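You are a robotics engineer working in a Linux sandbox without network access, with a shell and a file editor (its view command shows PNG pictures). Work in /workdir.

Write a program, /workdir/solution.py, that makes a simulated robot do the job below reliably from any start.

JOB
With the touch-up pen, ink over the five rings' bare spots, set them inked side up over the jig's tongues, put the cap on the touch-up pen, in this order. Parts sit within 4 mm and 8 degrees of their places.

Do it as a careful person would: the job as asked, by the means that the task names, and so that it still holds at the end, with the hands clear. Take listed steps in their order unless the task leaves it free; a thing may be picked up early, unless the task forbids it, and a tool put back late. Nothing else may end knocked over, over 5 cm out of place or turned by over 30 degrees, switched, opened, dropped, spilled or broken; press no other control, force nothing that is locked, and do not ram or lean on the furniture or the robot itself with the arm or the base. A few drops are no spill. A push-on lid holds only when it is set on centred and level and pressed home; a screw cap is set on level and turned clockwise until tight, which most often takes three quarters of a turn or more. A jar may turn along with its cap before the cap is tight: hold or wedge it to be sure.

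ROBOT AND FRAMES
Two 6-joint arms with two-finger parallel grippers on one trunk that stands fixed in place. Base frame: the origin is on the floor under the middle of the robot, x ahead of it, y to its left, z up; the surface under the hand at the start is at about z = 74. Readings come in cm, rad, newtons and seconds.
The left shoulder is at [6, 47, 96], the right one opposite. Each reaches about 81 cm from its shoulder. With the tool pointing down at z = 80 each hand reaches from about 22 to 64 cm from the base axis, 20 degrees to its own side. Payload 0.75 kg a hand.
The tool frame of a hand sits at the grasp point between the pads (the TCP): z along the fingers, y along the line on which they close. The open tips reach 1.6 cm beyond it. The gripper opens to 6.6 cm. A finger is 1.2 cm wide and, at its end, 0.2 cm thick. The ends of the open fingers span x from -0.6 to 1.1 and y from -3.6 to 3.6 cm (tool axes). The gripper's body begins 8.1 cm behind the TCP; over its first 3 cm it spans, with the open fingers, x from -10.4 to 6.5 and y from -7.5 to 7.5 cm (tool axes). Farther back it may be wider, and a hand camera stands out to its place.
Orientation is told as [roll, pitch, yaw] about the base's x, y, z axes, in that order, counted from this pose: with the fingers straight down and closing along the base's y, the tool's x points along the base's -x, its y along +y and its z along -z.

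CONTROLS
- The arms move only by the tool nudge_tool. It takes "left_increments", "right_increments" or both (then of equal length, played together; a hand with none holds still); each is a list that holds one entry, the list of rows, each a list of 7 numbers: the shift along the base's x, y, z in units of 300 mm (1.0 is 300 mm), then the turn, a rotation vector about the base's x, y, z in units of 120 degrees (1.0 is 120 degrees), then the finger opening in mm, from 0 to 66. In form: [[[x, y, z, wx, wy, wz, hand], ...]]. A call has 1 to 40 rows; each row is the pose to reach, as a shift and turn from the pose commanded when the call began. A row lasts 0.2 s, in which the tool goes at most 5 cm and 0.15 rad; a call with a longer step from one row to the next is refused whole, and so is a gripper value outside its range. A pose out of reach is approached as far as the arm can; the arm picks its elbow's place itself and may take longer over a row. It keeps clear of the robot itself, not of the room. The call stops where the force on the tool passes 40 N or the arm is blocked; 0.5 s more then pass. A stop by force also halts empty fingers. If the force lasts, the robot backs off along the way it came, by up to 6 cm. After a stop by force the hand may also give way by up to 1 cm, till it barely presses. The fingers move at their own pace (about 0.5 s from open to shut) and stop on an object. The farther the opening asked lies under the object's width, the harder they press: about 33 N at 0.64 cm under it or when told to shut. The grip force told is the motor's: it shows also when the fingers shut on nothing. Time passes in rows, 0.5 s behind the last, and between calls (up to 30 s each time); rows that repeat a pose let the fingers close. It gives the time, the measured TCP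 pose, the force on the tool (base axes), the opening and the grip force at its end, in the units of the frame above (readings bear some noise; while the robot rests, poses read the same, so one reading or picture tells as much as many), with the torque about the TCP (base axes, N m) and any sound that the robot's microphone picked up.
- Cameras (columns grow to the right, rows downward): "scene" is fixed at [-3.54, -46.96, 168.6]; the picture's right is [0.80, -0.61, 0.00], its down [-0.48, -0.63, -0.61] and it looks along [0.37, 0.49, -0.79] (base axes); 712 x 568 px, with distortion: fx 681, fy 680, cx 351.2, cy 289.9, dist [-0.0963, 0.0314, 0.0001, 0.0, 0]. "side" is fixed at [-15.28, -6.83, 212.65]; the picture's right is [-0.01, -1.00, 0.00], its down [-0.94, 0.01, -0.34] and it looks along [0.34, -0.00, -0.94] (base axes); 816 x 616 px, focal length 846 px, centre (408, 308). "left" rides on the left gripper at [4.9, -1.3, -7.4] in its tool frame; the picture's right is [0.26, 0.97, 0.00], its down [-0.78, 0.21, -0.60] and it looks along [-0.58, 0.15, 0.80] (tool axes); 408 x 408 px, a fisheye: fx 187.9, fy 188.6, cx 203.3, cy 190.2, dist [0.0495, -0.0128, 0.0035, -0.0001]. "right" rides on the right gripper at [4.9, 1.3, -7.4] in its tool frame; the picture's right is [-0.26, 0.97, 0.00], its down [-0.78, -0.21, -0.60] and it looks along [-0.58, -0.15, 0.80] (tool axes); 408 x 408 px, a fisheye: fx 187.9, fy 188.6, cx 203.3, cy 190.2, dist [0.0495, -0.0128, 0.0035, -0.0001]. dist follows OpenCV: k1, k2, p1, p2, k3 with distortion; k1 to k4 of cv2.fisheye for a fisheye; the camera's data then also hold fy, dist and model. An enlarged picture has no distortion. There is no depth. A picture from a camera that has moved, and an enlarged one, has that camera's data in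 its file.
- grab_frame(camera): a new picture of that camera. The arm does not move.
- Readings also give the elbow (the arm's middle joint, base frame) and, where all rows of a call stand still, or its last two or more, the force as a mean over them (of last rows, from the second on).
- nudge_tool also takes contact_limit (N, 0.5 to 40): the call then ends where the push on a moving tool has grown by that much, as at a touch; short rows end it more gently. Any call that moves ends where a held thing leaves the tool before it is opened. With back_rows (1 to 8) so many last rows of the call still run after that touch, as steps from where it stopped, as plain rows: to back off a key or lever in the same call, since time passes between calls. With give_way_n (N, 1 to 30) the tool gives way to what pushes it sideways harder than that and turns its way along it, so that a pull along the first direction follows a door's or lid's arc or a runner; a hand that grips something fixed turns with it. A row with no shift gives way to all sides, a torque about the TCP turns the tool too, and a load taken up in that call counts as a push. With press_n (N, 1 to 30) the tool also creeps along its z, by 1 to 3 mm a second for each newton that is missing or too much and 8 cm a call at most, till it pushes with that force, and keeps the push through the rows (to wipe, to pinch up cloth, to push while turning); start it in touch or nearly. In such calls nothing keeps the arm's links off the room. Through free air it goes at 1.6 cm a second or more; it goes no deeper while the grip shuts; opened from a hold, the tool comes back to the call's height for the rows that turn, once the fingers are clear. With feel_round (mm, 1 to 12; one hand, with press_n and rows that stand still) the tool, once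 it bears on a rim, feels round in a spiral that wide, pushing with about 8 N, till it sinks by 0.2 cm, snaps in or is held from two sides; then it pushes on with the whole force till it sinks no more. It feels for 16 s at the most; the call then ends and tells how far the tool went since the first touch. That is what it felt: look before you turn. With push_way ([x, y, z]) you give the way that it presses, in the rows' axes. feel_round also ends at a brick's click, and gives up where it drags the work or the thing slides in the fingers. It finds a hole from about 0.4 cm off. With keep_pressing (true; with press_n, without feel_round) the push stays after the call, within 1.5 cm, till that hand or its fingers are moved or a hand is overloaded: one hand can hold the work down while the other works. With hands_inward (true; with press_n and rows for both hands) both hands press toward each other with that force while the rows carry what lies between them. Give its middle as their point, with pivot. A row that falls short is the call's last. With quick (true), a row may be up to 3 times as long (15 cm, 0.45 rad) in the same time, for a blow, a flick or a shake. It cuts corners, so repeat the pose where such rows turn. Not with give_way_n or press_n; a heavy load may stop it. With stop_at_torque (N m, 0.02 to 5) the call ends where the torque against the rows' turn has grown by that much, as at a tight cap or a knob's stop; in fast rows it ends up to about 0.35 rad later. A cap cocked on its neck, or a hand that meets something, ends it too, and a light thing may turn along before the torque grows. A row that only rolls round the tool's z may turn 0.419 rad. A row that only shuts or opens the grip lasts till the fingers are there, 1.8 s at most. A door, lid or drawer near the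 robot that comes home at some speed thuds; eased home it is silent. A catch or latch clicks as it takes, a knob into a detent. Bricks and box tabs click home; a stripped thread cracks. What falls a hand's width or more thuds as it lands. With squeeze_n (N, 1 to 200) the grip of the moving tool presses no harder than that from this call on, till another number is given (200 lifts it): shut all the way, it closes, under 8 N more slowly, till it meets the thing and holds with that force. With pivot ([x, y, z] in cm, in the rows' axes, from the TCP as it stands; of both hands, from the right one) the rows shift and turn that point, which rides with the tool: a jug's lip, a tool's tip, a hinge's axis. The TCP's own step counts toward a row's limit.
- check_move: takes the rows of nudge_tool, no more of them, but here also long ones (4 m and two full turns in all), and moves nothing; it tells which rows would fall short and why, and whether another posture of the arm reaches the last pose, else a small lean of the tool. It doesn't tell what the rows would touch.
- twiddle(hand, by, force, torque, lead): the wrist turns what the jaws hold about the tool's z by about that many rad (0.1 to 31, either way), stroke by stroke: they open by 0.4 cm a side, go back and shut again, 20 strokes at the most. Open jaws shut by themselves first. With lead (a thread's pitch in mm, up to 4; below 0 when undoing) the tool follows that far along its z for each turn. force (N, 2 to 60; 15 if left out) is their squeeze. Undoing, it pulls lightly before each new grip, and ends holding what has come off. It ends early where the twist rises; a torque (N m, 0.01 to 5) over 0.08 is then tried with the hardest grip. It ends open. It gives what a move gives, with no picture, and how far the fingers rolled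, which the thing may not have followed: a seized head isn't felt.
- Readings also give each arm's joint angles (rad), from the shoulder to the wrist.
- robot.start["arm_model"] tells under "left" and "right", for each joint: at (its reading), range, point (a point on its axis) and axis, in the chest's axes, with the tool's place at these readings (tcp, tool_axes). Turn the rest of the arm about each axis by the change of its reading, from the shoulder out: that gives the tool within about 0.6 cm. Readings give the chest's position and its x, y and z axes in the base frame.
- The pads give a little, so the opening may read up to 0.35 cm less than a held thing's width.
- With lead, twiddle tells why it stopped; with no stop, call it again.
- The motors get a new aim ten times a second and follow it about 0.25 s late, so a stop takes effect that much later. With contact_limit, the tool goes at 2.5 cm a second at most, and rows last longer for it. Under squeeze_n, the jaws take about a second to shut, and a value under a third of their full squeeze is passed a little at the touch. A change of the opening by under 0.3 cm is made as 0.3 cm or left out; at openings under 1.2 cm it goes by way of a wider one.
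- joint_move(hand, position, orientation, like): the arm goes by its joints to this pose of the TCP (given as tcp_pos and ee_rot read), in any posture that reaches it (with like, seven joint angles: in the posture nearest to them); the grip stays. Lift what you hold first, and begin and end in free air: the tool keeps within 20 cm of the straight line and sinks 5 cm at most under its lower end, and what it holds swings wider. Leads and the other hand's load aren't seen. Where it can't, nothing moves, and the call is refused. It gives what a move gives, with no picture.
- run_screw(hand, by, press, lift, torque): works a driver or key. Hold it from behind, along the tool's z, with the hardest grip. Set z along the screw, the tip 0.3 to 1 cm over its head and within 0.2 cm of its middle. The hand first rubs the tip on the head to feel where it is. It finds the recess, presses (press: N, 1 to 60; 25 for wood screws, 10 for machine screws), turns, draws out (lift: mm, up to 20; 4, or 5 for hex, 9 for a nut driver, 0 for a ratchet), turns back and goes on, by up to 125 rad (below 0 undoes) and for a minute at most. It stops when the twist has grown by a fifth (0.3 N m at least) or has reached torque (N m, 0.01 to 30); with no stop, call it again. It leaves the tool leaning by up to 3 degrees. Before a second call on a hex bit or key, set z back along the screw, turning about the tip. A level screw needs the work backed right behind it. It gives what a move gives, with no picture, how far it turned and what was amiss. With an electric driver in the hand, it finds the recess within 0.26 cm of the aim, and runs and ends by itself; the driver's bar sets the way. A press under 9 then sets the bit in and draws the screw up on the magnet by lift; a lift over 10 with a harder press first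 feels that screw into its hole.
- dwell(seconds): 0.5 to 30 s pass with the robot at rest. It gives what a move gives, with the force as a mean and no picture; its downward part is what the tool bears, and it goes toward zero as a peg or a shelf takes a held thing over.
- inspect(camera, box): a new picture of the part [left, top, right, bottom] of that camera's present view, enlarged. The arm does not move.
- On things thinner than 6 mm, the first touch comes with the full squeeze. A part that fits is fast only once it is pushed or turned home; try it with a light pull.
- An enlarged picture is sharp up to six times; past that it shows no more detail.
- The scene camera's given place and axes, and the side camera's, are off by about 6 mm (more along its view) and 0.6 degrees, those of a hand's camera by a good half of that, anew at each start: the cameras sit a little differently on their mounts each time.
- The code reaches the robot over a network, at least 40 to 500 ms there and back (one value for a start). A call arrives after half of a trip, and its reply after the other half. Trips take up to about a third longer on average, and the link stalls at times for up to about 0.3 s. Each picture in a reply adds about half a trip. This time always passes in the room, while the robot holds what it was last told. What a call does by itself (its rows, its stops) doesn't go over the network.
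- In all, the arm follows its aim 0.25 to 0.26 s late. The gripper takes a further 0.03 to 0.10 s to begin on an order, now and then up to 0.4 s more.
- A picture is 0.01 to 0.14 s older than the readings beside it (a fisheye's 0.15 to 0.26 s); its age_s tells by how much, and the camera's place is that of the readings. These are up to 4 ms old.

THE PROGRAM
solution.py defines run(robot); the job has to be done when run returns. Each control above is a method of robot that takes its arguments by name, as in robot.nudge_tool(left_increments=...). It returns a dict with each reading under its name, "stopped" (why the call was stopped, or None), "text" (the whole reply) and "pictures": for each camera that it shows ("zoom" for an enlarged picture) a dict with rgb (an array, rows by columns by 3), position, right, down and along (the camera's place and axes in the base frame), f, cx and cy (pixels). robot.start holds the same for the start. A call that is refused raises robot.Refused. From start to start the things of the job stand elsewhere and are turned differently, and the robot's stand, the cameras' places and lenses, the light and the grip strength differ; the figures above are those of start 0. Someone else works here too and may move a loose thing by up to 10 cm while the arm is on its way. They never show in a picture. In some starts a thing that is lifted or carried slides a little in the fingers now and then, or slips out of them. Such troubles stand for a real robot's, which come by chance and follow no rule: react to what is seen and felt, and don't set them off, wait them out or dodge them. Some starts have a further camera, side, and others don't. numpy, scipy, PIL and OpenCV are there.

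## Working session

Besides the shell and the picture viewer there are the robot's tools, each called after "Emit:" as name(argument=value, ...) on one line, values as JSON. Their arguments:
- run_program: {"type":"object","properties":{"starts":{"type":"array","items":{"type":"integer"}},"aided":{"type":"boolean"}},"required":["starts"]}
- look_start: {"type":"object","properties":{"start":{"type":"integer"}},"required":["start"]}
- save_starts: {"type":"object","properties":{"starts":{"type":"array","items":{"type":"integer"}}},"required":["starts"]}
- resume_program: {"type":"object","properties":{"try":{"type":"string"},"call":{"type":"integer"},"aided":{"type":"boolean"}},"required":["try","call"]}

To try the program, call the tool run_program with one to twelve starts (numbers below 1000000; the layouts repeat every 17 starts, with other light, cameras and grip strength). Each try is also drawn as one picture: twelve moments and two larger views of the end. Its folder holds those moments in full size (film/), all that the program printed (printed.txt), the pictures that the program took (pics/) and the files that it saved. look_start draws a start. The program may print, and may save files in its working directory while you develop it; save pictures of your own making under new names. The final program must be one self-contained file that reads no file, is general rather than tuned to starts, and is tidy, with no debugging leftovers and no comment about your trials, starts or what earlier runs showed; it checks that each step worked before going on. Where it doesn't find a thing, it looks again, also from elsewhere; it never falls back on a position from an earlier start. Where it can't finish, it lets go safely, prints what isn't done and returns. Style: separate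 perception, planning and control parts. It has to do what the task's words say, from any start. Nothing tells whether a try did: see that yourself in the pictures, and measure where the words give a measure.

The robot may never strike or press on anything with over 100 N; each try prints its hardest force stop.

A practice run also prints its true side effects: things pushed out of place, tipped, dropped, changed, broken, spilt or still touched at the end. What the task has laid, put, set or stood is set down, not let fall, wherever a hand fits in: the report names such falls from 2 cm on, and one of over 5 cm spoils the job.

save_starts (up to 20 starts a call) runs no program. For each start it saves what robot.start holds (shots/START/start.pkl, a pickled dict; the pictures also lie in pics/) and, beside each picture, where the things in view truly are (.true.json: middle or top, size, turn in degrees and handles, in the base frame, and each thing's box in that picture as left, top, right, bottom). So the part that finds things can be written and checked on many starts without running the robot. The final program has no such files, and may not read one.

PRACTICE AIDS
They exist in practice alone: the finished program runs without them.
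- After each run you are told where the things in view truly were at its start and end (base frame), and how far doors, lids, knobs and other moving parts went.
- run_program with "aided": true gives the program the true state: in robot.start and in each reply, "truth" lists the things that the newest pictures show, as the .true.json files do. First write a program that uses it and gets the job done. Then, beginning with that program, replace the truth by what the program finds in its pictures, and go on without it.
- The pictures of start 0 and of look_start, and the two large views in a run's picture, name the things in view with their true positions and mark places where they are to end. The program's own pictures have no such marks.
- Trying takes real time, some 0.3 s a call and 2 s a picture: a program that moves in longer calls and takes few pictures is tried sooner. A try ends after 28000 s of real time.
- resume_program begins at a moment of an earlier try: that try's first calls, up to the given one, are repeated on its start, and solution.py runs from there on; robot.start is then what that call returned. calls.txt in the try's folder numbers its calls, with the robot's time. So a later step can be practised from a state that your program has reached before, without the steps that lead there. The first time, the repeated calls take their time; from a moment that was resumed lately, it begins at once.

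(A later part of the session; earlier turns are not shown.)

```bash
cd /workdir; python3 -c "
import pickle,json,glob
for i in range(17):
    s=pickle.load(open(f'shots/{i}/start.pkl','rb'))
    print('---',i,list(s['pictures']), s['left_tcp_pos'], s['right_tcp_pos'], s['chest position'], s['pictures']['scene']['position'], s['pictures'].get('side',{}).get('position'))
    seen={}
    for f in glob.glob(f'shots/{i}/pics/*.true.json'):
        j=json.load(open(f))
        for t in (j if isinstance(j,list) else j['things']):
            t=dict(t); t.pop('box',None)
            seen[json.dumps(t)]=1
    for k in sorted(seen): print('   ',k)
" | head -150
```

```text
--- 0 ['scene', 'right', 'left', 'side'] [28.81, 3.5, 106.99] [37.98, -41.32, 111.25] [0.02, -0.0, 96.01] [ -3.54 -46.96 168.6 ] [-15.28  -6.83 212.65]
    {"name": "coated ring", "centre": [26.0, -19.6, 74.2], "size": [5.4, 3.5, 0.5], "yaw": -13.0, "tilt": 0, "foot_top_z": [74.0, 74.5]}
    {"name": "coated ring", "centre": [26.1, -3.3, 74.2], "size": [5.4, 3.5, 0.5], "yaw": -51.0, "tilt": 0, "foot_top_z": [74.0, 74.5]}
    {"name": "coated ring", "centre": [32.3, 22.8, 74.2], "size": [5.4, 3.5, 0.5], "yaw": -115.0, "tilt": 0, "foot_top_z": [74.0, 74.5]}
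    {"name": "coated ring", "centre": [33.2, -17.9, 74.2], "size": [5.4, 3.5, 0.5], "yaw": -4.0, "tilt": 0, "foot_top_z": [74.0, 74.5]}
    {"name": "coated ring", "centre": [33.6, 5.6, 74.2], "size": [5.4, 3.5, 0.5], "yaw": 152.0, "tilt": 0, "foot_top_z": [74.0, 74.5]}
    {"name": "drying jig", "centre": [43.4, 4.0, 75.5], "size": [41.0, 7.5, 3.0], "yaw": -90.0, "tilt": 0, "foot_top_z": [74.0, 77.0]}
    {"name": "pen cap", "centre": [41.6, -27.2, 76.5], "size": [1.6, 1.3, 4.1], "yaw": -101.0, "tilt": 180, "foot_top_z": [74.5, 78.6]}
    {"name": "pen holder", "centre": [41.1, -30.1, 77.3], "size": [11.0, 6.0, 6.6], "yaw": -101.0, "tilt": 0, "foot_top_z": [74.0, 80.6]}
    {"name": "ring bundle", "centre": [39.6, -64.0, 76.1], "size": [5.4, 3.5, 4.2], "yaw": -75.0, "tilt": 0, "foot_top_z": [74.0, 78.2]}
    {"name": "touch-up pen", "centre": [40.3, -33.3, 81.7], "size": [1.6, 1.3, 14.1], "yaw": -101.0, "tilt": 178, "foot_top_z": [74.6, 88.7]}
--- 1 ['scene', 'right', 'left', 'side'] [35.35, 22.32, 104.08] [34.22, -8.89, 99.18] [-0.01, 0.0, 96.0] [ 15.01  65.45 163.67] [-13.26   0.59 205.4 ]
    {"name": "coated ring", "centre": [27.1, 9.7, 74.2], "size": [5.4, 3.5, 0.5], "yaw": 57.0, "tilt": 0, "foot_top_z": [74.0, 74.5]}
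    {"name": "coated ring", "centre": [30.6, 39.0, 74.2], "size": [5.4, 3.5, 0.5], "yaw": -63.0, "tilt": 0, "foot_top_z": [74.0, 74.5]}
    {"name": "coated ring", "centre": [38.5, 22.5, 74.2], "size": [5.4, 3.5, 0.5], "yaw": -70.0, "tilt": 0, "foot_top_z": [74.0, 74.5]}
    {"name": "coated ring", "centre": [41.0, 45.7, 74.2], "size": [5.4, 3.5, 0.5], "yaw": 62.0, "tilt": 0, "foot_top_z": [74.0, 74.5]}
    {"name": "coated ring", "centre": [41.7, 4.4, 74.2], "size": [5.4, 3.5, 0.5], "yaw": 115.0, "tilt": 0, "foot_top_z": [74.0, 74.5]}
    {"name": "drying jig", "centre": [48.4, 19.0, 75.5], "size": [41.0, 7.5, 3.0], "yaw": -90.0, "tilt": 0, "foot_top_z": [74.0, 77.0]}
    {"name": "drying leaflet", "centre": [72.6, 32.9, 87.3], "size": [42.0, 19.3, 26.5], "yaw": -87.0, "tilt": 0, "foot_top_z": [74.0, 100.5]}
    {"name": "pen cap", "centre": [29.0, -8.6, 76.5], "size": [1.6, 1.3, 4.1], "yaw": -74.0, "tilt": 180, "foot_top_z": [74.5, 78.6]}
    {"name": "pen holder", "centre": [29.8, -11.4, 77.3], "size": [11.0, 6.0, 6.6], "yaw": -74.0, "tilt": 0, "foot_top_z": [74.0, 80.6]}
    {"name": "touch-up pen", "centre": [30.6, -14.6, 81.7], "size": [1.6, 1.3, 14.1], "yaw": -74.0, "tilt": 178, "foot_top_z": [74.6, 88.7]}
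--- 2 ['scene', 'right', 'left', 'side'] [33.61, 11.19, 104.35] [31.26, -16.71, 108.93] [0.02, -0.0, 96.01] [  1.56 127.69 188.25] [ 32.65  16.63 209.  ]
    {"name": "coated ring", "centre": [27.2, -4.2, 74.2], "size": [5.4, 3.5, 0.5], "yaw": -124.0, "tilt": 0, "foot_top_z": [74.0, 74.5]}
    {"name": "coated ring", "centre": [30.7, 24.1, 74.2], "size": [5.4, 3.5, 0.5], "yaw": -61.0, "tilt": 0, "foot_top_z": [74.0, 74.5]}
    {"name": "coated ring", "centre": [31.6, -15.1, 74.2], "size": [5.4, 3.5, 0.5], "yaw": 29.0, "tilt": 0, "foot_top_z": [74.0, 74.5]}
    {"name": "coated ring", "centre": [38.7, 2.5, 74.2], "size": [5.4, 3.5, 0.5], "yaw": -115.0, "tilt": 0, "foot_top_z": [74.0, 74.5]}
    {"name": "coated ring", "centre": [40.5, 16.0, 74.2], "size": [5.4, 3.5, 0.5], "yaw": 164.0, "tilt": 0, "foot_top_z": [74.0, 74.5]}
    {"name": "drying jig", "centre": [48.4, 14.0, 75.5], "size": [41.0, 7.5, 3.0], "yaw": -90.0, "tilt": 0, "foot_top_z": [74.0, 77.0]}
    {"name": "drying leaflet", "centre": [72.5, 8.8, 87.3], "size": [42.0, 19.3, 26.5], "yaw": -94.0, "tilt": 0, "foot_top_z": [74.0, 100.5]}
    {"name": "pen cap", "centre": [44.9, -12.8, 76.5], "size": [1.6, 1.3, 4.1], "yaw": -72.0, "tilt": 180, "foot_top_z": [74.5, 78.6]}
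    {"name": "pen holder", "centre": [45.8, -15.6, 77.3], "size": [11.0, 6.0, 6.6], "yaw": -72.0, "tilt": 0, "foot_top_z": [74.0, 80.6]}
    {"name": "touch-up pen", "centre": [46.7, -18.8, 81.7], "size": [1.6, 1.3, 14.1], "yaw": -72.0, "tilt": 178, "foot_top_z": [74.6, 88.7]}
--- 3 ['scene', 'right', 'left', 'side'] [37.63, 18.24, 99.26] [32.98, -12.86, 99.24] [-0.01, -0.0, 95.99] [  5.18 108.29 153.37] [ 72.28   6.82 212.01]
    {"name": "coated ring", "centre": [37.3, -11.0, 74.2], "size": [5.4, 3.5, 0.5], "yaw": 162.0, "tilt": 0, "foot_top_z": [74.0, 74.5]}
    {"name": "coated ring", "centre": [37.8, 25.2, 74.2], "size": [5.4, 3.5, 0.5], "yaw": -122.0, "tilt": 0, "foot_top_z": [74.0, 74.5]}
    {"name": "coated ring", "centre": [40.8, 8.9, 74.2], "size": [5.4, 3.5, 0.5], "yaw": 122.0, "tilt": 0, "foot_top_z": [74.0, 74.5]}
    {"name": "coated ring", "centre": [42.5, 38.6, 74.2], "size": [5.4, 3.5, 0.5], "yaw": -178.0, "tilt": 0, "foot_top_z": [74.0, 74.5]}
    {"name": "coated ring", "centre": [46.3, 19.4, 74.2], "size": [5.4, 3.5, 0.5], "yaw": -150.0, "tilt": 0, "foot_top_z": [74.0, 74.5]}
    {"name": "drying jig", "centre": [58.4, 9.0, 75.5], "size": [41.0, 7.5, 3.0], "yaw": -90.0, "tilt": 0, "foot_top_z": [74.0, 77.0]}
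    {"name": "drying leaflet", "centre": [79.6, 21.3, 87.3], "size": [42.0, 19.3, 26.5], "yaw": -97.0, "tilt": 0, "foot_top_z": [74.0, 100.5]}
    {"name": "pen cap", "centre": [45.1, -18.6, 76.5], "size": [1.6, 1.3, 4.1], "yaw": -71.0, "tilt": 180, "foot_top_z": [74.5, 78.6]}
    {"name": "pen holder", "centre": [46.1, -21.3, 77.3], "size": [11.0, 6.0, 6.6], "yaw": -71.0, "tilt": 0, "foot_top_z": [74.0, 80.6]}
    {"name": "touch-up pen", "centre": [47.0, -24.5, 81.7], "size": [1.6, 1.3, 14.1], "yaw": -71.0, "tilt": 178, "foot_top_z": [74.6, 88.7]}
--- 4 ['scene', 'right', 'left', 'side'] [33.04, 12.75, 103.47] [27.19, -10.11, 106.52] [-0.01, -0.01, 96.0] [  1.42  86.55 222.71] [ 22.26  30.68 170.29]
    {"name": "coated ring", "centre": [37.6, -26.3, 74.2], "size": [5.4, 3.5, 0.5], "yaw": -109.0, "tilt": 0, "foot_top_z": [74.0, 74.5]}
    {"name": "coated ring", "centre": [39.8, 23.6, 74.2], "size": [5.4, 3.5, 0.5], "yaw": -165.0, "tilt": 0, "foot_top_z": [74.0, 74.5]}
    {"name": "coated ring", "centre": [43.2, 32.1, 74.2], "size": [5.4, 3.5, 0.5], "yaw": -41.0, "tilt": 0, "foot_top_z": [74.0, 74.5]}
    {"name": "coated ring", "centre": [48.5, 21.1, 74.2], "size": [5.4, 3.5, 0.5], "yaw": 46.0, "tilt": 0, "foot_top_z": [74.0, 74.5]}
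    {"name": "coated ring", "centre": [62.2, -17.6, 74.2], "size": [5.4, 3.5, 0.5], "yaw": 123.0, "tilt": 0, "foot_top_z": [74.0, 74.5]}
    {"name": "drying jig", "centre": [58.3, 9.0, 75.5], "size": [41.0, 7.5, 3.0], "yaw": -90.0, "tilt": 0, "foot_top_z": [74.0, 77.0]}
    {"name": "pen cap", "centre": [47.6, -11.8, 76.5], "size": [1.6, 1.3, 4.1], "yaw": -88.0, "tilt": 180, "foot_top_z": [74.5, 78.6]}
    {"name": "pen holder", "centre": [47.7, -14.6, 77.3], "size": [11.0, 6.0, 6.6], "yaw": -88.0, "tilt": 0, "foot_top_z": [74.0, 80.6]}
    {"name": "touch-up pen", "centre": [47.7, -17.9, 81.7], "size": [1.6, 1.3, 14.1], "yaw": -88.0, "tilt": 178, "foot_top_z": [74.6, 88.7]}
--- 5 ['scene', 'right', 'left', 'side'] [34.07, 9.61, 101.84] [40.79, -26.94, 104.37] [0.0, 0.0, 96.0] [-10.26 -41.22 147.38] [ 11.07  25.19 172.18]
    {"name": "coated ring", "centre": [28.6, 17.0, 74.2], "size": [5.4, 3.5, 0.5], "yaw": 176.0, "tilt": 0, "foot_top_z": [74.0, 74.5]}
    {"name": "coated ring", "centre": [30.0, 6.5, 74.2], "size": [5.4, 3.5, 0.5], "yaw": 142.0, "tilt": 0, "foot_top_z": [74.0, 74.5]}
    {"name": "coated ring", "centre": [33.2, -8.5, 74.2], "size": [5.4, 3.5, 0.5], "yaw": -12.0, "tilt": 0, "foot_top_z": [74.0, 74.5]}
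    {"name": "coated ring", "centre": [35.8, 33.3, 74.2], "size": [5.4, 3.5, 0.5], "yaw": 127.0, "tilt": 0, "foot_top_z": [74.0, 74.5]}
    {"name": "coated ring", "centre": [55.3, -13.9, 74.2], "size": [5.4, 3.5, 0.5], "yaw": -147.0, "tilt": 0, "foot_top_z": [74.0, 74.5]}
    {"name": "drying jig", "centre": [48.4, 14.0, 75.5], "size": [41.0, 7.5, 3.0], "yaw": -90.0, "tilt": 0, "foot_top_z": [74.0, 77.0]}
    {"name": "drying leaflet", "centre": [73.5, 10.0, 87.3], "size": [42.0, 19.3, 26.5], "yaw": -100.0, "tilt": 0, "foot_top_z": [74.0, 100.5]}
    {"name": "lot basket", "centre": [74.6, -28.0, 77.5], "size": [24.0, 18.0, 7.0], "yaw": -86.0, "tilt": 0, "foot_top_z": [74.0, 81.0]}
    {"name": "pen cap", "centre": [32.4, -16.4, 76.5], "size": [1.6, 1.3, 4.1], "yaw": -74.0, "tilt": 180, "foot_top_z": [74.5, 78.6]}
    {"name": "pen holder", "centre": [33.2, -19.2, 77.3], "size": [11.0, 6.0, 6.6], "yaw": -74.0, "tilt": 0, "foot_top_z": [74.0, 80.6]}
    {"name": "ring bundle", "centre": [44.6, -54.0, 76.1], "size": [5.4, 3.5, 4.2], "yaw": -75.0, "tilt": 0, "foot_top_z": [74.0, 78.2]}
    {"name": "touch-up pen", "centre": [34.0, -22.4, 81.7], "size": [1.6, 1.3, 14.1], "yaw": -74.0, "tilt": 178, "foot_top_z": [74.6, 88.7]}
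--- 6 ['scene', 'right', 'left', 'side'] [33.18, 12.36, 99.22] [30.91, -17.3, 109.07] [-0.0, 0.02, 96.0] [ 25.01 -57.91 146.08] [  8.45 -17.71 202.38]
    {"name": "coated ring", "centre": [25.9, 10.5, 74.2], "size": [5.4, 3.5, 0.5], "yaw": -120.0, "tilt": 0, "foot_top_z": [74.0, 74.5]}
    {"name": "coated ring", "centre": [28.9, -3.6, 74.2], "size": [5.4, 3.5, 0.5], "yaw": -173.0, "tilt": 0, "foot_top_z": [74.0, 74.5]}
    {"name": "coated ring", "centre": [33.0, 25.5, 74.2], "size": [5.4, 3.5, 0.5], "yaw": 45.0, "tilt": 0, "foot_top_z": [74.0, 74.5]}
    {"name": "coated ring", "centre": [38.7, 13.4, 74.2], "size": [5.4, 3.5, 0.5], "yaw": 107.0, "tilt": 0, "foot_top_z": [74.0, 74.5]}
    {"name": "coated ring", "centre": [39.2, 0.5, 74.2], "size": [5.4, 3.5, 0.5], "yaw": -66.0, "tilt": 0, "foot_top_z": [74.0, 74.5]}
    {"name": "drying jig", "centre": [48.4, 9.0, 75.5], "size": [41.0, 7.5, 3.0], "yaw": -90.0, "tilt": 0, "foot_top_z": [74.0, 77.0]}
    {"name": "drying leaflet", "centre": [68.0, 5.4, 87.3], "size": [42.0, 19.3, 26.5], "yaw": -83.0, "tilt": 0, "foot_top_z": [74.0, 100.5]}
    {"name": "pen cap", "centre": [46.5, -21.4, 76.5], "size": [1.6, 1.3, 4.1], "yaw": -65.0, "tilt": 180, "foot_top_z": [74.5, 78.6]}
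    {"name": "pen holder", "centre": [47.7, -24.0, 77.3], "size": [11.0, 6.0, 6.6], "yaw": -65.0, "tilt": 0, "foot_top_z": [74.0, 80.6]}
    {"name": "touch-up pen", "centre": [49.0, -27.0, 81.7], "size": [1.6, 1.3, 14.1], "yaw": -65.0, "tilt": 178, "foot_top_z": [74.6, 88.7]}
--- 7 ['scene', 'right', 'left', 'side'] [31.24, 16.72, 105.85] [32.21, -14.58, 103.54] [0.01, 0.01, 95.99] [ 17.48 -65.1  132.4 ] [ 52.63   8.8  173.97]
    {"name": "coated ring", "centre": [26.4, 6.3, 74.2], "size": [5.4, 3.5, 0.5], "yaw": -116.0, "tilt": 0, "foot_top_z": [74.0, 74.5]}
    {"name": "coated ring", "centre": [26.8, 29.3, 74.2], "size": [5.4, 3.5, 0.5], "yaw": 132.0, "tilt": 0, "foot_top_z": [74.0, 74.5]}
    {"name": "coated ring", "centre": [36.8, 0.5, 74.2], "size": [5.4, 3.5, 0.5], "yaw": -33.0, "tilt": 0, "foot_top_z": [74.0, 74.5]}
    {"name": "coated ring", "centre": [39.9, 18.9, 74.2], "size": [5.4, 3.5, 0.5], "yaw": -36.0, "tilt": 0, "foot_top_z": [74.0, 74.5]}
    {"name": "coated ring", "centre": [42.8, 39.0, 74.2], "size": [5.4, 3.5, 0.5], "yaw": 18.0, "tilt": 0, "foot_top_z": [74.0, 74.5]}
    {"name": "drying jig", "centre": [48.4, 9.0, 75.5], "size": [41.0, 7.5, 3.0], "yaw": -90.0, "tilt": 0, "foot_top_z": [74.0, 77.0]}
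    {"name": "pen cap", "centre": [46.5, -17.6, 76.5], "size": [1.6, 1.3, 4.1], "yaw": -56.0, "tilt": 180, "foot_top_z": [74.5, 78.6]}
    {"name": "pen holder", "centre": [48.2, -20.0, 77.3], "size": [11.0, 6.0, 6.6], "yaw": -56.0, "tilt": 0, "foot_top_z": [74.0, 80.6]}
    {"name": "touch-up pen", "centre": [49.9, -22.7, 81.7], "size": [1.6, 1.3, 14.1], "yaw": -56.0, "tilt": 178, "foot_top_z": [74.6, 88.7]}
--- 8 ['scene', 'right', 'left', 'side'] [31.76, 15.61, 102.69] [33.85, -10.55, 104.12] [0.02, -0.0, 95.99] [ 72.69 -24.71 164.31] [ 22.95 -77.56 117.01]
    {"name": "coated ring", "centre": [25.8, 1.1, 74.2], "size": [5.4, 3.5, 0.5], "yaw": -172.0, "tilt": 0, "foot_top_z": [74.0, 74.5]}
    {"name": "coated ring", "centre": [27.8, 14.7, 74.2], "size": [5.4, 3.5, 0.5], "yaw": -93.0, "tilt": 0, "foot_top_z": [74.0, 74.5]}
    {"name": "coated ring", "centre": [28.7, 32.6, 74.2], "size": [5.4, 3.5, 0.5], "yaw": -2.0, "tilt": 0, "foot_top_z": [74.0, 74.5]}
    {"name": "coated ring", "centre": [30.7, 39.4, 74.2], "size": [5.4, 3.5, 0.5], "yaw": -125.0, "tilt": 0, "foot_top_z": [74.0, 74.5]}
    {"name": "coated ring", "centre": [43.7, -16.9, 74.2], "size": [5.4, 3.5, 0.5], "yaw": -144.0, "tilt": 0, "foot_top_z": [74.0, 74.5]}
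    {"name": "drying jig", "centre": [43.4, 14.0, 75.5], "size": [41.0, 7.5, 3.0], "yaw": -90.0, "tilt": 0, "foot_top_z": [74.0, 77.0]}
    {"name": "drying leaflet", "centre": [64.7, 11.7, 87.3], "size": [42.0, 19.3, 26.5], "yaw": -75.0, "tilt": 0, "foot_top_z": [74.0, 100.5]}
    {"name": "pen cap", "centre": [26.0, -12.4, 76.5], "size": [1.6, 1.3, 4.1], "yaw": -90.0, "tilt": 180, "foot_top_z": [74.5, 78.6]}
    {"name": "pen holder", "centre": [26.0, -15.3, 77.3], "size": [11.0, 6.0, 6.6], "yaw": -90.0, "tilt": 0, "foot_top_z": [74.0, 80.6]}
    {"name": "touch-up pen", "centre": [25.8, -18.6, 81.7], "size": [1.6, 1.3, 14.1], "yaw": -90.0, "tilt": 178, "foot_top_z": [74.6, 88.7]}
--- 9 ['scene', 'right', 'left', 'side'] [34.98, 5.67, 101.81] [44.92, -30.82, 101.54] [-0.0, 0.0, 96.01] [  9.98 -35.86 156.79] [ 15.65  17.79 205.35]
    {"name": "coated ring", "centre": [35.1, -8.3, 74.2], "size": [5.4, 3.5, 0.5], "yaw": 23.0, "tilt": 0, "foot_top_z": [74.0, 74.5]}
    {"name": "coated ring", "centre": [38.6, -18.7, 74.2], "size": [5.4, 3.5, 0.5], "yaw": 105.0, "tilt": 0, "foot_top_z": [74.0, 74.5]}
    {"name": "coated ring", "centre": [45.1, -9.3, 74.2], "size": [5.4, 3.5, 0.5], "yaw": 59.0, "tilt": 0, "foot_top_z": [74.0, 74.5]}
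    {"name": "coated ring", "centre": [47.7, 16.5, 74.2], "size": [5.4, 3.5, 0.5], "yaw": -54.0, "tilt": 0, "foot_top_z": [74.0, 74.5]}
    {"name": "coated ring", "centre": [50.3, 31.6, 74.2], "size": [5.4, 3.5, 0.5], "yaw": 134.0, "tilt": 0, "foot_top_z": [74.0, 74.5]}
    {"name": "drying jig", "centre": [58.4, 4.0, 75.5], "size": [41.0, 7.5, 3.0], "yaw": -90.0, "tilt": 0, "foot_top_z": [74.0, 77.0]}
    {"name": "pen cap", "centre": [50.8, -23.1, 76.5], "size": [1.6, 1.3, 4.1], "yaw": -83.0, "tilt": 180, "foot_top_z": [74.5, 78.6]}
    {"name": "pen holder", "centre": [51.1, -25.9, 77.3], "size": [11.0, 6.0, 6.6], "yaw": -83.0, "tilt": 0, "foot_top_z": [74.0, 80.6]}
    {"name": "ring bundle", "centre": [54.6, -64.0, 76.1], "size": [5.4, 3.5, 4.2], "yaw": -75.0, "tilt": 0, "foot_top_z": [74.0, 78.2]}
    {"name": "touch-up pen", "centre": [51.4, -29.2, 81.7], "size": [1.6, 1.3, 14.1], "yaw": -83.0, "tilt": 178, "foot_top_z": [74.6, 88.7]}
--- 10 ['scene', 'right', 'left', 'side'] [33.15, 12.42, 101.69] [37.44, -18.6, 99.29] [0.01, 0.01, 95.99] [-15.5  -75.45 218.83] [ 16.95  15.53 174.46]
    {"name": "coated ring", "centre": [29.7, 21.6, 74.2], "size": [5.4, 3.5, 0.5], "yaw": 126.0, "tilt": 0, "foot_top_z": [74.0, 74.5]}
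    {"name": "coated ring", "centre": [30.3, -9.1, 74.2], "size": [5.4, 3.5, 0.5], "yaw": 121.0, "tilt": 0, "foot_top_z": [74.0, 74.5]}
    {"name": "coated ring", "centre": [34.1, 3.7, 74.2], "size": [5.4, 3.5, 0.5], "yaw": 169.0, "tilt": 0, "foot_top_z": [74.0, 74.5]}
    {"name": "coated ring", "centre": [38.0, 38.8, 74.2], "size": [5.4, 3.5, 0.5], "yaw": 90.0, "tilt": 0, "foot_top_z": [74.0, 74.5]}
    {"name": "coated ring", "centre": [39.6, -5.5, 74.2], "size": [5.4, 3.5, 0.5], "yaw": 42.0, "tilt": 0, "foot_top_z": [74.0, 74.5]}
    {"name": "drying jig", "centre": [48.4, 14.0, 75.5], "size": [41.0, 7.5, 3.0], "yaw": -90.0, "tilt": 0, "foot_top_z": [74.0, 77.0]}
    {"name": "lot basket", "centre": [74.6, -28.0, 77.5], "size": [24.0, 18.0, 7.0], "yaw": -86.0, "tilt": 0, "foot_top_z": [74.0, 81.0]}
    {"name": "pen cap", "centre": [41.3, -19.0, 76.5], "size": [1.6, 1.3, 4.1], "yaw": -81.0, "tilt": 180, "foot_top_z": [74.5, 78.6]}
    {"name": "pen holder", "centre": [41.8, -21.9, 77.3], "size": [11.0, 6.0, 6.6], "yaw": -81.0, "tilt": 0, "foot_top_z": [74.0, 80.6]}
    {"name": "ring bundle", "centre": [44.6, -54.0, 76.1], "size": [5.4, 3.5, 4.2], "yaw": -75.0, "tilt": 0, "foot_top_z": [74.0, 78.2]}
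    {"name": "touch-up pen", "centre": [42.2, -25.1, 81.7], "size": [1.6, 1.3, 14.1], "yaw": -81.0, "tilt": 178, "foot_top_z": [74.6, 88.7]}
--- 11 ['scene', 'right', 'left', 'side'] [38.79, 33.42, 107.54] [35.3, -1.83, 98.98] [-0.02, 0.01, 96.01] [ 21.1   81.98 147.61] [ 13.75   6.63 178.8 ]
    {"name": "coated ring", "centre": [23.0, 13.7, 74.2], "size": [5.4, 3.5, 0.5], "yaw": 171.0, "tilt": 0, "foot_top_z": [74.0, 74.5]}
    {"name": "coated ring", "centre": [29.3, 30.8, 74.2], "size": [5.4, 3.5, 0.5], "yaw": 21.0, "tilt": 0, "foot_top_z": [74.0, 74.5]}
    {"name": "coated ring", "centre": [31.0, 15.4, 74.2], "size": [5.4, 3.5, 0.5], "yaw": -158.0, "tilt": 0, "foot_top_z": [74.0, 74.5]}
    {"name": "coated ring", "centre": [32.2, 44.4, 74.2], "size": [5.4, 3.5, 0.5], "yaw": 129.0, "tilt": 0, "foot_top_z": [74.0, 74.5]}
    {"name": "coated ring", "centre": [48.4, -16.0, 74.2], "size": [5.4, 3.5, 0.5], "yaw": -161.0, "tilt": 0, "foot_top_z": [74.0, 74.5]}
    {"name": "drying jig", "centre": [43.4, 24.0, 75.5], "size": [41.0, 7.5, 3.0], "yaw": -90.0, "tilt": 0, "foot_top_z": [74.0, 77.0]}
    {"name": "drying leaflet", "centre": [67.5, 22.9, 87.3], "size": [42.0, 19.3, 26.5], "yaw": -84.0, "tilt": 0, "foot_top_z": [74.0, 100.5]}
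    {"name": "lot basket", "centre": [69.6, -18.0, 77.5], "size": [24.0, 18.0, 7.0], "yaw": -86.0, "tilt": 0, "foot_top_z": [74.0, 81.0]}
    {"name": "pen cap", "centre": [34.8, -0.9, 76.5], "size": [1.6, 1.3, 4.1], "yaw": -60.0, "tilt": 180, "foot_top_z": [74.5, 78.6]}
    {"name": "pen holder", "centre": [36.2, -3.4, 77.3], "size": [11.0, 6.0, 6.6], "yaw": -60.0, "tilt": 0, "foot_top_z": [74.0, 80.6]}
    {"name": "touch-up pen", "centre": [37.8, -6.3, 81.7], "size": [1.6, 1.3, 14.1], "yaw": -60.0, "tilt": 178, "foot_top_z": [74.6, 88.7]}
--- 12 ['scene', 'right', 'left', 'side'] [32.43, 14.33, 104.0] [31.99, -15.17, 106.41] [0.0, 0.01, 96.01] [-95.29  95.35 233.89] [ 22.58   5.77 177.93]
    {"name": "coated ring", "centre": [25.0, 19.1, 74.2], "size": [5.4, 3.5, 0.5], "yaw": 94.0, "tilt": 0, "foot_top_z": [74.0, 74.5]}
    {"name": "coated ring", "centre": [31.2, 2.7, 74.2], "size": [5.4, 3.5, 0.5], "yaw": -28.0, "tilt": 0, "foot_top_z": [74.0, 74.5]}
    {"name": "coated ring", "centre": [34.5, 24.2, 74.2], "size": [5.4, 3.5, 0.5], "yaw": -153.0, "tilt": 0, "foot_top_z": [74.0, 74.5]}
    {"name": "coated ring", "centre": [38.9, 5.2, 74.2], "size": [5.4, 3.5, 0.5], "yaw": 80.0, "tilt": 0, "foot_top_z": [74.0, 74.5]}
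    {"name": "coated ring", "centre": [56.7, -11.4, 74.2], "size": [5.4, 3.5, 0.5], "yaw": -53.0, "tilt": 0, "foot_top_z": [74.0, 74.5]}
    {"name": "drying jig", "centre": [48.4, 14.0, 75.5], "size": [41.0, 7.5, 3.0], "yaw": -90.0, "tilt": 0, "foot_top_z": [74.0, 77.0]}
    {"name": "drying leaflet", "centre": [71.0, 22.3, 87.3], "size": [42.0, 19.3, 26.5], "yaw": -78.0, "tilt": 0, "foot_top_z": [74.0, 100.5]}
    {"name": "pen cap", "centre": [29.6, -14.7, 76.5], "size": [1.6, 1.3, 4.1], "yaw": -63.0, "tilt": 180, "foot_top_z": [74.5, 78.6]}
    {"name": "pen holder", "centre": [30.9, -17.3, 77.3], "size": [11.0, 6.0, 6.6], "yaw": -63.0, "tilt": 0, "foot_top_z": [74.0, 80.6]}
    {"name": "touch-up pen", "centre": [32.3, -20.3, 81.7], "size": [1.6, 1.3, 14.1], "yaw": -63.0, "tilt": 178, "foot_top_z": [74.6, 88.7]}
--- 13 ['scene', 'right', 'left', 'side'] [37.0, 27.64, 105.23] [33.52, -11.39, 99.21] [-0.01, 0.04, 95.99] [-16.27 100.69 151.92] [ 17.35  11.56 171.21]
    {"name": "coated ring", "centre": [33.1, 15.0, 74.2], "size": [5.4, 3.5, 0.5], "yaw": 106.0, "tilt": 0, "foot_top_z": [74.0, 74.5]}
    {"name": "coated ring", "centre": [33.9, 1.4, 74.2], "size": [5.4, 3.5, 0.5], "yaw": -49.0, "tilt": 0, "foot_top_z": [74.0, 74.5]}
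    {"name": "coated ring", "centre": [42.5, 8.8, 74.2], "size": [5.4, 3.5, 0.5], "yaw": -10.0, "tilt": 0, "foot_top_z": [74.0, 74.5]}
    {"name": "coated ring", "centre": [44.0, 36.9, 74.2], "size": [5.4, 3.5, 0.5], "yaw": 70.0, "tilt": 0, "foot_top_z": [74.0, 74.5]}Exception ignored on flushing sys.stdout:
BrokenPipeError: [Errno 32] Broken pipe
```

```bash
cd /workdir; python3 -c "
import pickle,json,glob
for i in range(13,17):
    s=pickle.load(open(f'shots/{i}/start.pkl','rb'))
    print('---',i,list(s['pictures']), s['left_tcp_pos'], s['right_tcp_pos'], s['chest position'], s['pictures']['scene']['position'], s['pictures'].get('side',{}).get('position'))
    seen={}
    for f in glob.glob(f'shots/{i}/pics/*.true.json'):
        j=json.load(open(f))
        for t in j['things']:
            seen[(t['name'],tuple(t['centre']),t['yaw'])]=1
    for k in sorted(seen): print('   ',k)
for i in range(17):
    s=pickle.load(open(f'shots/{i}/start.pkl','rb'))
    print(i,[(c,p['rgb'].shape,p['f'],p.get('model')) for c,p in s['pictures'].items()], s['arm_model']['left']['point'][1], s['arm_model']['right']['point'][1])
"
python3 -c "
from PIL import Image
W=Image.new('RGB',(4*500,4*400))
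for i in range(1,17):
    im=Image.open(f'shots/{i}/pics/000_scene.png').resize((500,400))
    W.paste(im,(((i-1)%4)*500,((i-1)//4)*400))
W.save('/tmp/m.png')
"
```

```text
--- 13 ['scene', 'right', 'left', 'side'] [37.0, 27.64, 105.23] [33.52, -11.39, 99.21] [-0.01, 0.04, 95.99] [-16.27 100.69 151.92] [ 17.35  11.56 171.21]
    ('coated ring', (33.1, 15.0, 74.2), 106.0)
    ('coated ring', (33.9, 1.4, 74.2), -49.0)
    ('coated ring', (42.5, 8.8, 74.2), -10.0)
    ('coated ring', (44.0, 36.9, 74.2), 70.0)
    ('coated ring', (45.6, 16.4, 74.2), -68.0)
    ('drying jig', (53.4, 24.0, 75.5), -90.0)
    ('pen cap', (47.7, -2.2, 76.5), -73.0)
    ('pen holder', (48.6, -5.0, 77.3), -73.0)
    ('ring bundle', (49.6, -44.0, 76.1), -75.0)
    ('touch-up pen', (49.4, -8.2, 81.7), -73.0)
--- 14 ['scene', 'right', 'left', 'side'] [37.34, 18.87, 102.23] [32.91, -13.11, 99.28] [-0.01, -0.02, 96.0] [  2.91  90.13 182.33] [ 30.62  23.04 216.47]
    ('coated ring', (34.5, 7.0, 74.2), 133.0)
    ('coated ring', (41.3, -28.3, 74.2), -47.0)
    ('coated ring', (41.8, -1.2, 74.2), 14.0)
    ('coated ring', (44.3, 13.6, 74.2), 138.0)
    ('coated ring', (44.3, 48.8, 74.2), -6.0)
    ('drying jig', (53.4, 14.0, 75.5), -90.0)
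    ('drying leaflet', (70.9, 20.7, 87.3), -89.0)
    ('pen cap', (40.0, -12.1, 76.5), -108.0)
    ('pen holder', (39.1, -14.8, 77.3), -108.0)
    ('touch-up pen', (38.0, -17.9, 81.7), -108.0)
--- 15 ['scene', 'right', 'left', 'side'] [35.22, 4.07, 102.7] [44.89, -38.82, 105.2] [-0.0, -0.0, 96.0] [ -8.69  27.95 158.37] [  1.38 -19.78 209.61]
    ('coated ring', (32.0, 1.2, 74.2), -149.0)
    ('coated ring', (39.9, 5.7, 74.2), 176.0)
    ('coated ring', (42.1, -17.2, 74.2), -169.0)
    ('coated ring', (44.0, -4.6, 74.2), -92.0)
    ('coated ring', (57.8, 24.5, 74.2), -65.0)
    ('drying jig', (53.3, -1.0, 75.5), -90.0)
    ('lot basket', (79.6, -43.0, 77.5), -86.0)
    ('pen cap', (37.8, -27.5, 76.5), -90.0)
    ('pen holder', (37.8, -30.3, 77.3), -90.0)
    ('ring bundle', (49.6, -69.0, 76.1), -75.0)
    ('touch-up pen', (37.7, -33.6, 81.7), -90.0)
--- 16 ['scene', 'right', 'left', 'side'] [35.27, 3.25, 99.08] [33.96, -24.38, 108.6] [0.01, -0.0, 96.0] [ 27.09 -81.29 136.69] [ 39.87  12.52 216.38]
    ('coated ring', (33.0, -15.5, 74.2), 16.0)
    ('coated ring', (37.2, -36.7, 74.2), -99.0)
    ('coated ring', (38.0, -3.4, 74.2), 112.0)
    ('coated ring', (40.7, 13.3, 74.2), 111.0)
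    ('coated ring', (45.9, 29.0, 74.2), -78.0)
    ('drying jig', (53.3, -1.0, 75.5), -90.0)
    ('pen cap', (45.9, -26.0, 76.5), -67.0)
    ('pen holder', (47.0, -28.7, 77.3), -67.0)
    ('touch-up pen', (48.2, -31.7, 81.7), -67.0)
0 [('scene', (568, 712, 3), 681.0, 'radial'), ('right', (408, 408, 3), 187.9, 'fisheye'), ('left', (408, 408, 3), 187.9, 'fisheye'), ('side', (616, 816, 3), 846.2, None)] [6.0, 47.0, 0.0] [6.0, -47.0, 0.0]
1 [('scene', (568, 712, 3), 551.1, 'radial'), ('right', (408, 408, 3), 187.9, 'fisheye'), ('left', (408, 408, 3), 187.9, 'fisheye'), ('side', (616, 816, 3), 846.2, None)] [6.0, 47.0, 0.0] [6.0, -47.0, 0.0]
2 [('scene', (568, 712, 3), 700.6, 'radial'), ('right', (408, 408, 3), 187.9, 'fisheye'), ('left', (408, 408, 3), 187.9, 'fisheye'), ('side', (616, 816, 3), 779.1, None)] [6.0, 47.0, 0.0] [6.0, -47.0, 0.0]
3 [('scene', (568, 712, 3), 700.6, 'radial'), ('right', (408, 408, 3), 187.9, 'fisheye'), ('left', (408, 408, 3), 187.9, 'fisheye'), ('side', (616, 816, 3), 846.2, None)] [6.0, 47.0, 0.0] [6.0, -47.0, 0.0]
4 [('scene', (568, 712, 3), 700.6, 'radial'), ('right', (408, 408, 3), 187.9, 'fisheye'), ('left', (408, 408, 3), 187.9, 'fisheye'), ('side', (616, 816, 3), 650.7, None)] [6.0, 47.0, 0.0] [6.0, -47.0, 0.0]
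5 [('scene', (568, 712, 3), 585.7, 'radial'), ('right', (408, 408, 3), 187.9, 'fisheye'), ('left', (408, 408, 3), 187.9, 'fisheye'), ('side', (616, 816, 3), 738.5, None)] [6.0, 47.0, 0.0] [6.0, -47.0, 0.0]
6 [('scene', (568, 712, 3), 700.6, 'radial'), ('right', (408, 408, 3), 187.9, 'fisheye'), ('left', (408, 408, 3), 187.9, 'fisheye'), ('side', (616, 816, 3), 846.2, None)] [6.0, 47.0, 0.0] [6.0, -47.0, 0.0]
7 [('scene', (568, 712, 3), 700.6, 'radial'), ('right', (408, 408, 3), 187.9, 'fisheye'), ('left', (408, 408, 3), 187.9, 'fisheye'), ('side', (616, 816, 3), 685.1, None)] [6.0, 47.0, 0.0] [6.0, -47.0, 0.0]
8 [('scene', (568, 712, 3), 593.1, 'radial'), ('right', (408, 408, 3), 187.9, 'fisheye'), ('left', (408, 408, 3), 187.9, 'fisheye'), ('side', (616, 816, 3), 846.2, None)] [6.0, 47.0, 0.0] [6.0, -47.0, 0.0]
9 [('scene', (568, 712, 3), 615.4, 'radial'), ('right', (408, 408, 3), 187.9, 'fisheye'), ('left', (408, 408, 3), 187.9, 'fisheye'), ('side', (616, 816, 3), 846.2, None)] [6.0, 47.0, 0.0] [6.0, -47.0, 0.0]
10 [('scene', (568, 712, 3), 700.6, 'radial'), ('right', (408, 408, 3), 187.9, 'fisheye'), ('left', (408, 408, 3), 187.9, 'fisheye'), ('side', (616, 816, 3), 623.9, None)] [6.0, 47.0, 0.0] [6.0, -47.0, 0.0]
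11 [('scene', (568, 712, 3), 700.6, 'radial'), ('right', (408, 408, 3), 187.9, 'fisheye'), ('left', (408, 408, 3), 187.9, 'fisheye'), ('side', (616, 816, 3), 646.0, None)] [6.0, 47.0, 0.0] [6.0, -47.0, 0.0]
12 [('scene', (568, 712, 3), 700.6, 'radial'), ('right', (408, 408, 3), 187.9, 'fisheye'), ('left', (408, 408, 3), 187.9, 'fisheye'), ('side', (616, 816, 3), 613.1, None)] [6.0, 47.0, 0.0] [6.0, -47.0, 0.0]
13 [('scene', (568, 712, 3), 700.6, 'radial'), ('right', (408, 408, 3), 187.9, 'fisheye'), ('left', (408, 408, 3), 187.9, 'fisheye'), ('side', (616, 816, 3), 622.7, None)] [6.0, 47.0, 0.0] [6.0, -47.0, 0.0]
14 [('scene', (568, 712, 3), 700.6, 'radial'), ('right', (408, 408, 3), 187.9, 'fisheye'), ('left', (408, 408, 3), 187.9, 'fisheye'), ('side', (616, 816, 3), 825.9, None)] [6.0, 47.0, 0.0] [6.0, -47.0, 0.0]
15 [('scene', (568, 712, 3), 527.4, 'radial'), ('right', (408, 408, 3), 187.9, 'fisheye'), ('left', (408, 408, 3), 187.9, 'fisheye'), ('side', (616, 816, 3), 846.2, None)] [6.0, 47.0, 0.0] [6.0, -47.0, 0.0]
16 [('scene', (568, 712, 3), 642.4, 'radial'), ('right', (408, 408, 3), 187.9, 'fisheye'), ('left', (408, 408, 3), 187.9, 'fisheye'), ('side', (616, 816, 3), 755.5, None)] [6.0, 47.0, 0.0] [6.0, -47.0, 0.0]
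```

View /tmp/m.png

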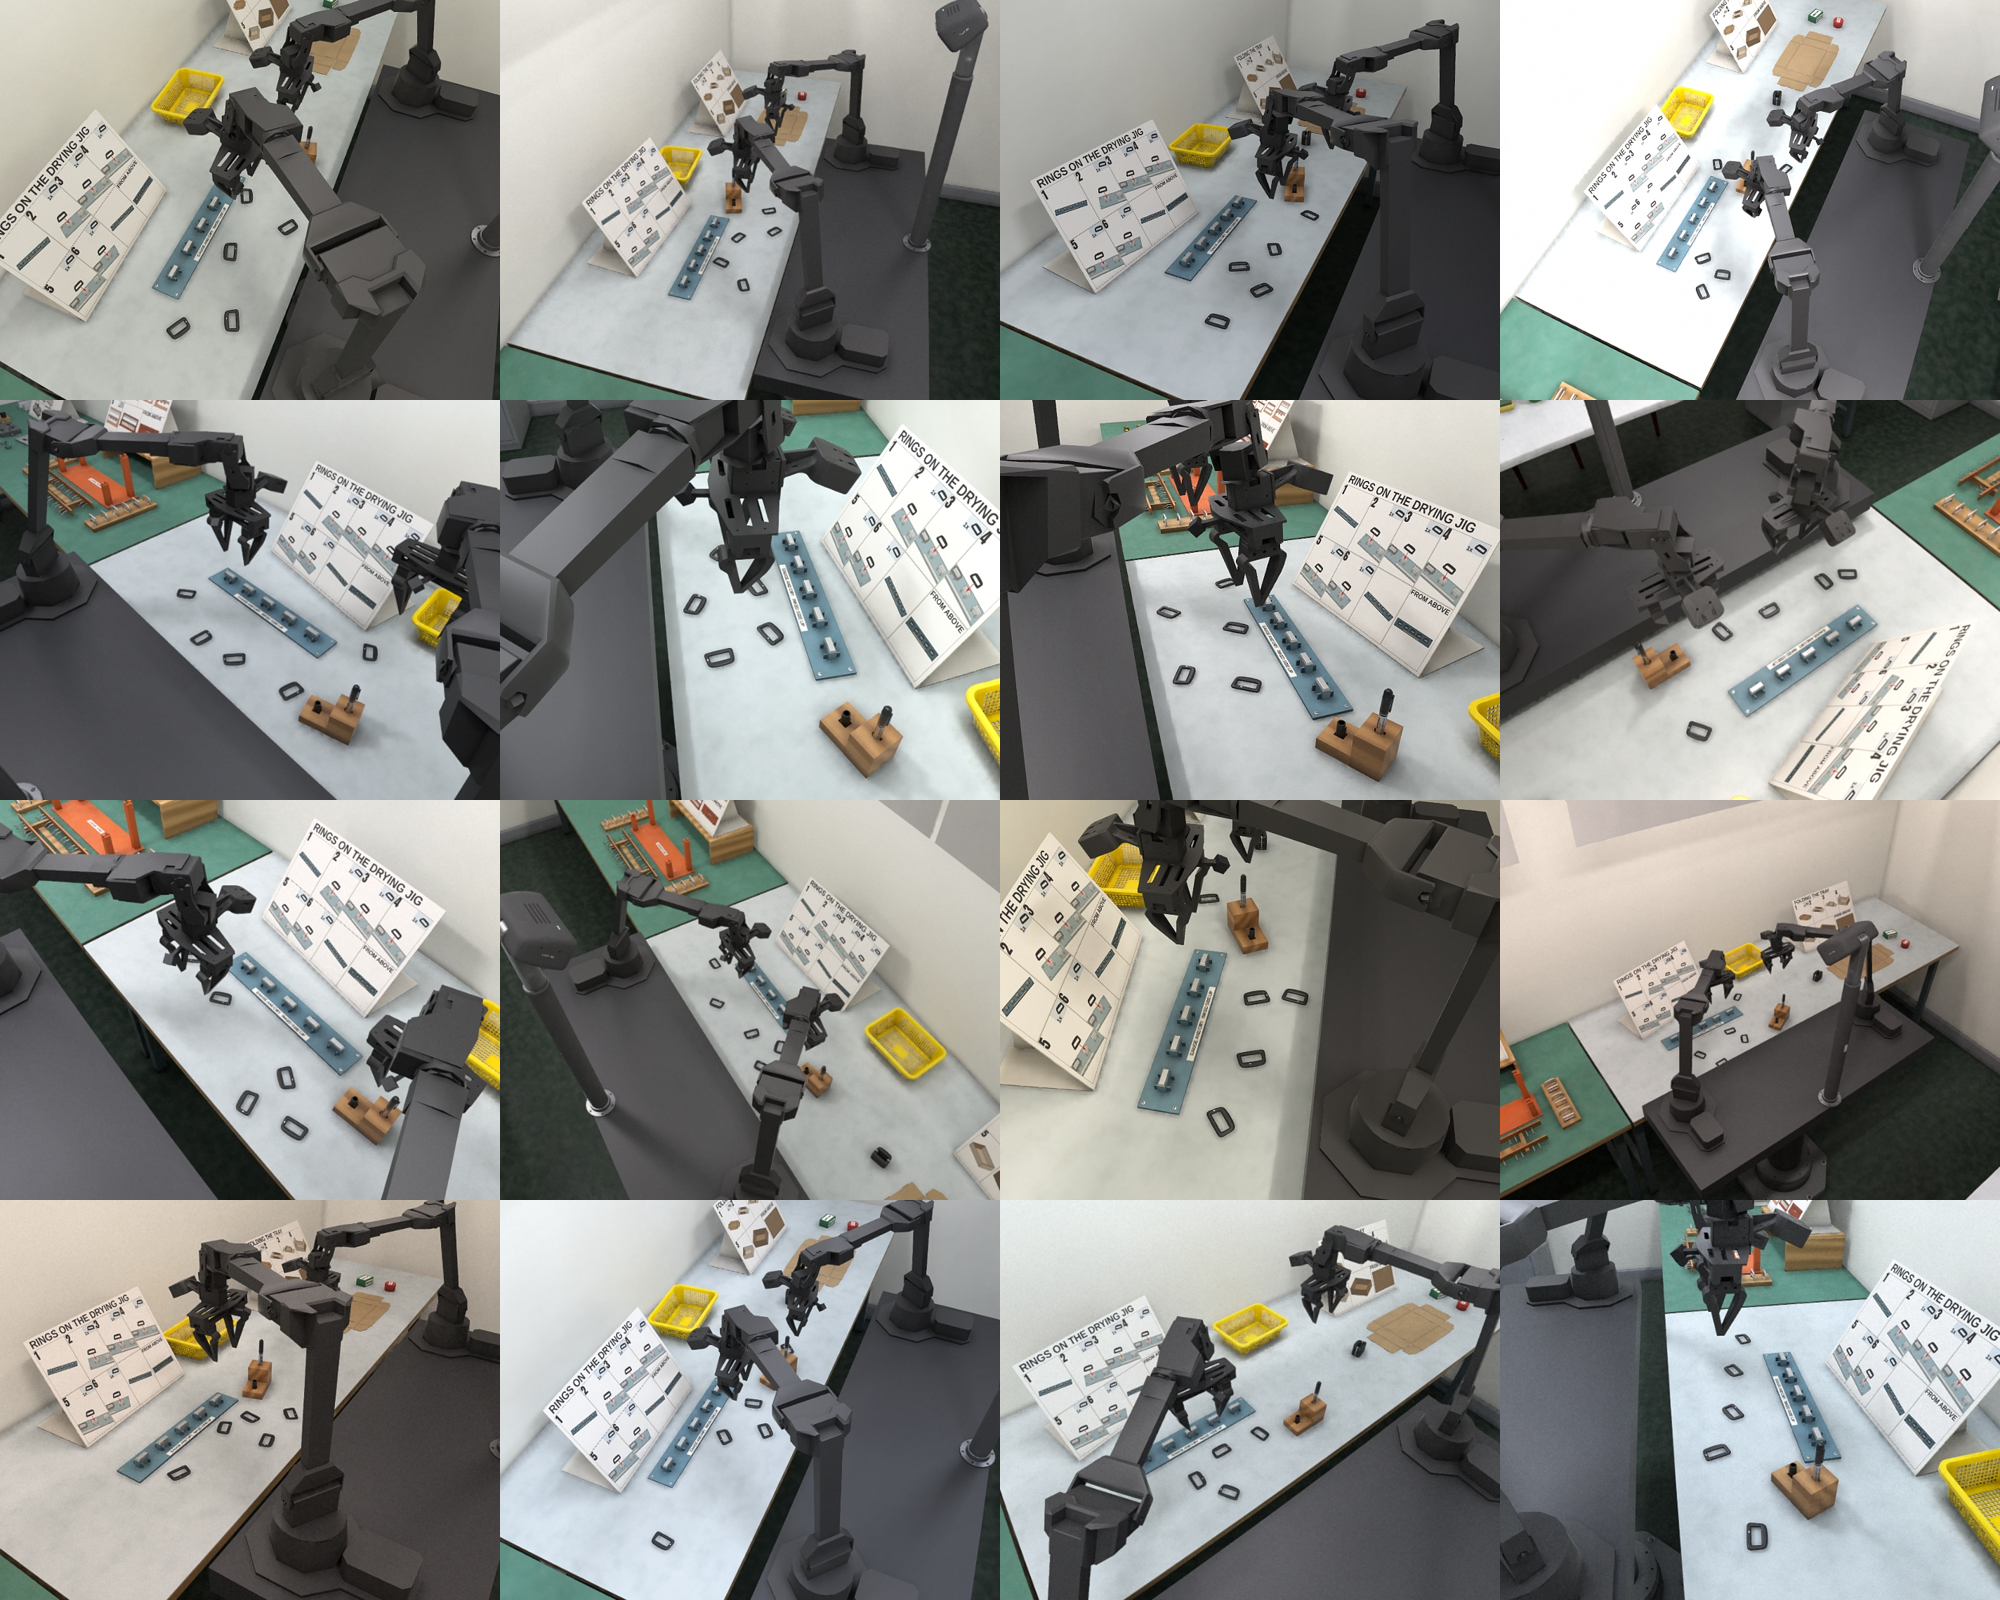

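```bash
cd /workdir; cat > solution.py <<'EOF'
import numpy as np, pickle
from PIL import Image
def run(robot):
    print(robot.start.keys())
    print(robot.start.get('truth'))
    print([m for m in dir(robot) if not m.startswith('_')])
    boxes=[('scene',[380,30,570,220]),('scene',[350,130,520,300]),('scene',[395,320,495,420]),('scene',[470,410,590,510]),('scene',[365,405,460,490]),('scene',[300,220,420,340]),
      ('side',[120,30,260,130]),('side',[250,50,390,150]),('side',[135,120,275,220]),('side',[260,130,400,230]),('side',[330,220,470,320]),('side',[470,220,610,320]),('side',[400,290,540,390]),
      ('left',[140,40,210,110]),('left',[20,80,90,150]),('left',[150,125,270,195]),('right',[215,60,290,130])]
    for c,b in boxes:
        r=robot.inspect(camera=c,box=b)
        print(r['text'])
        print({k:{a:(x if a!='rgb' else x.shape) for a,x in p.items()} for k,p in r['pictures'].items()})
EOF
```

```text
(no output)
```

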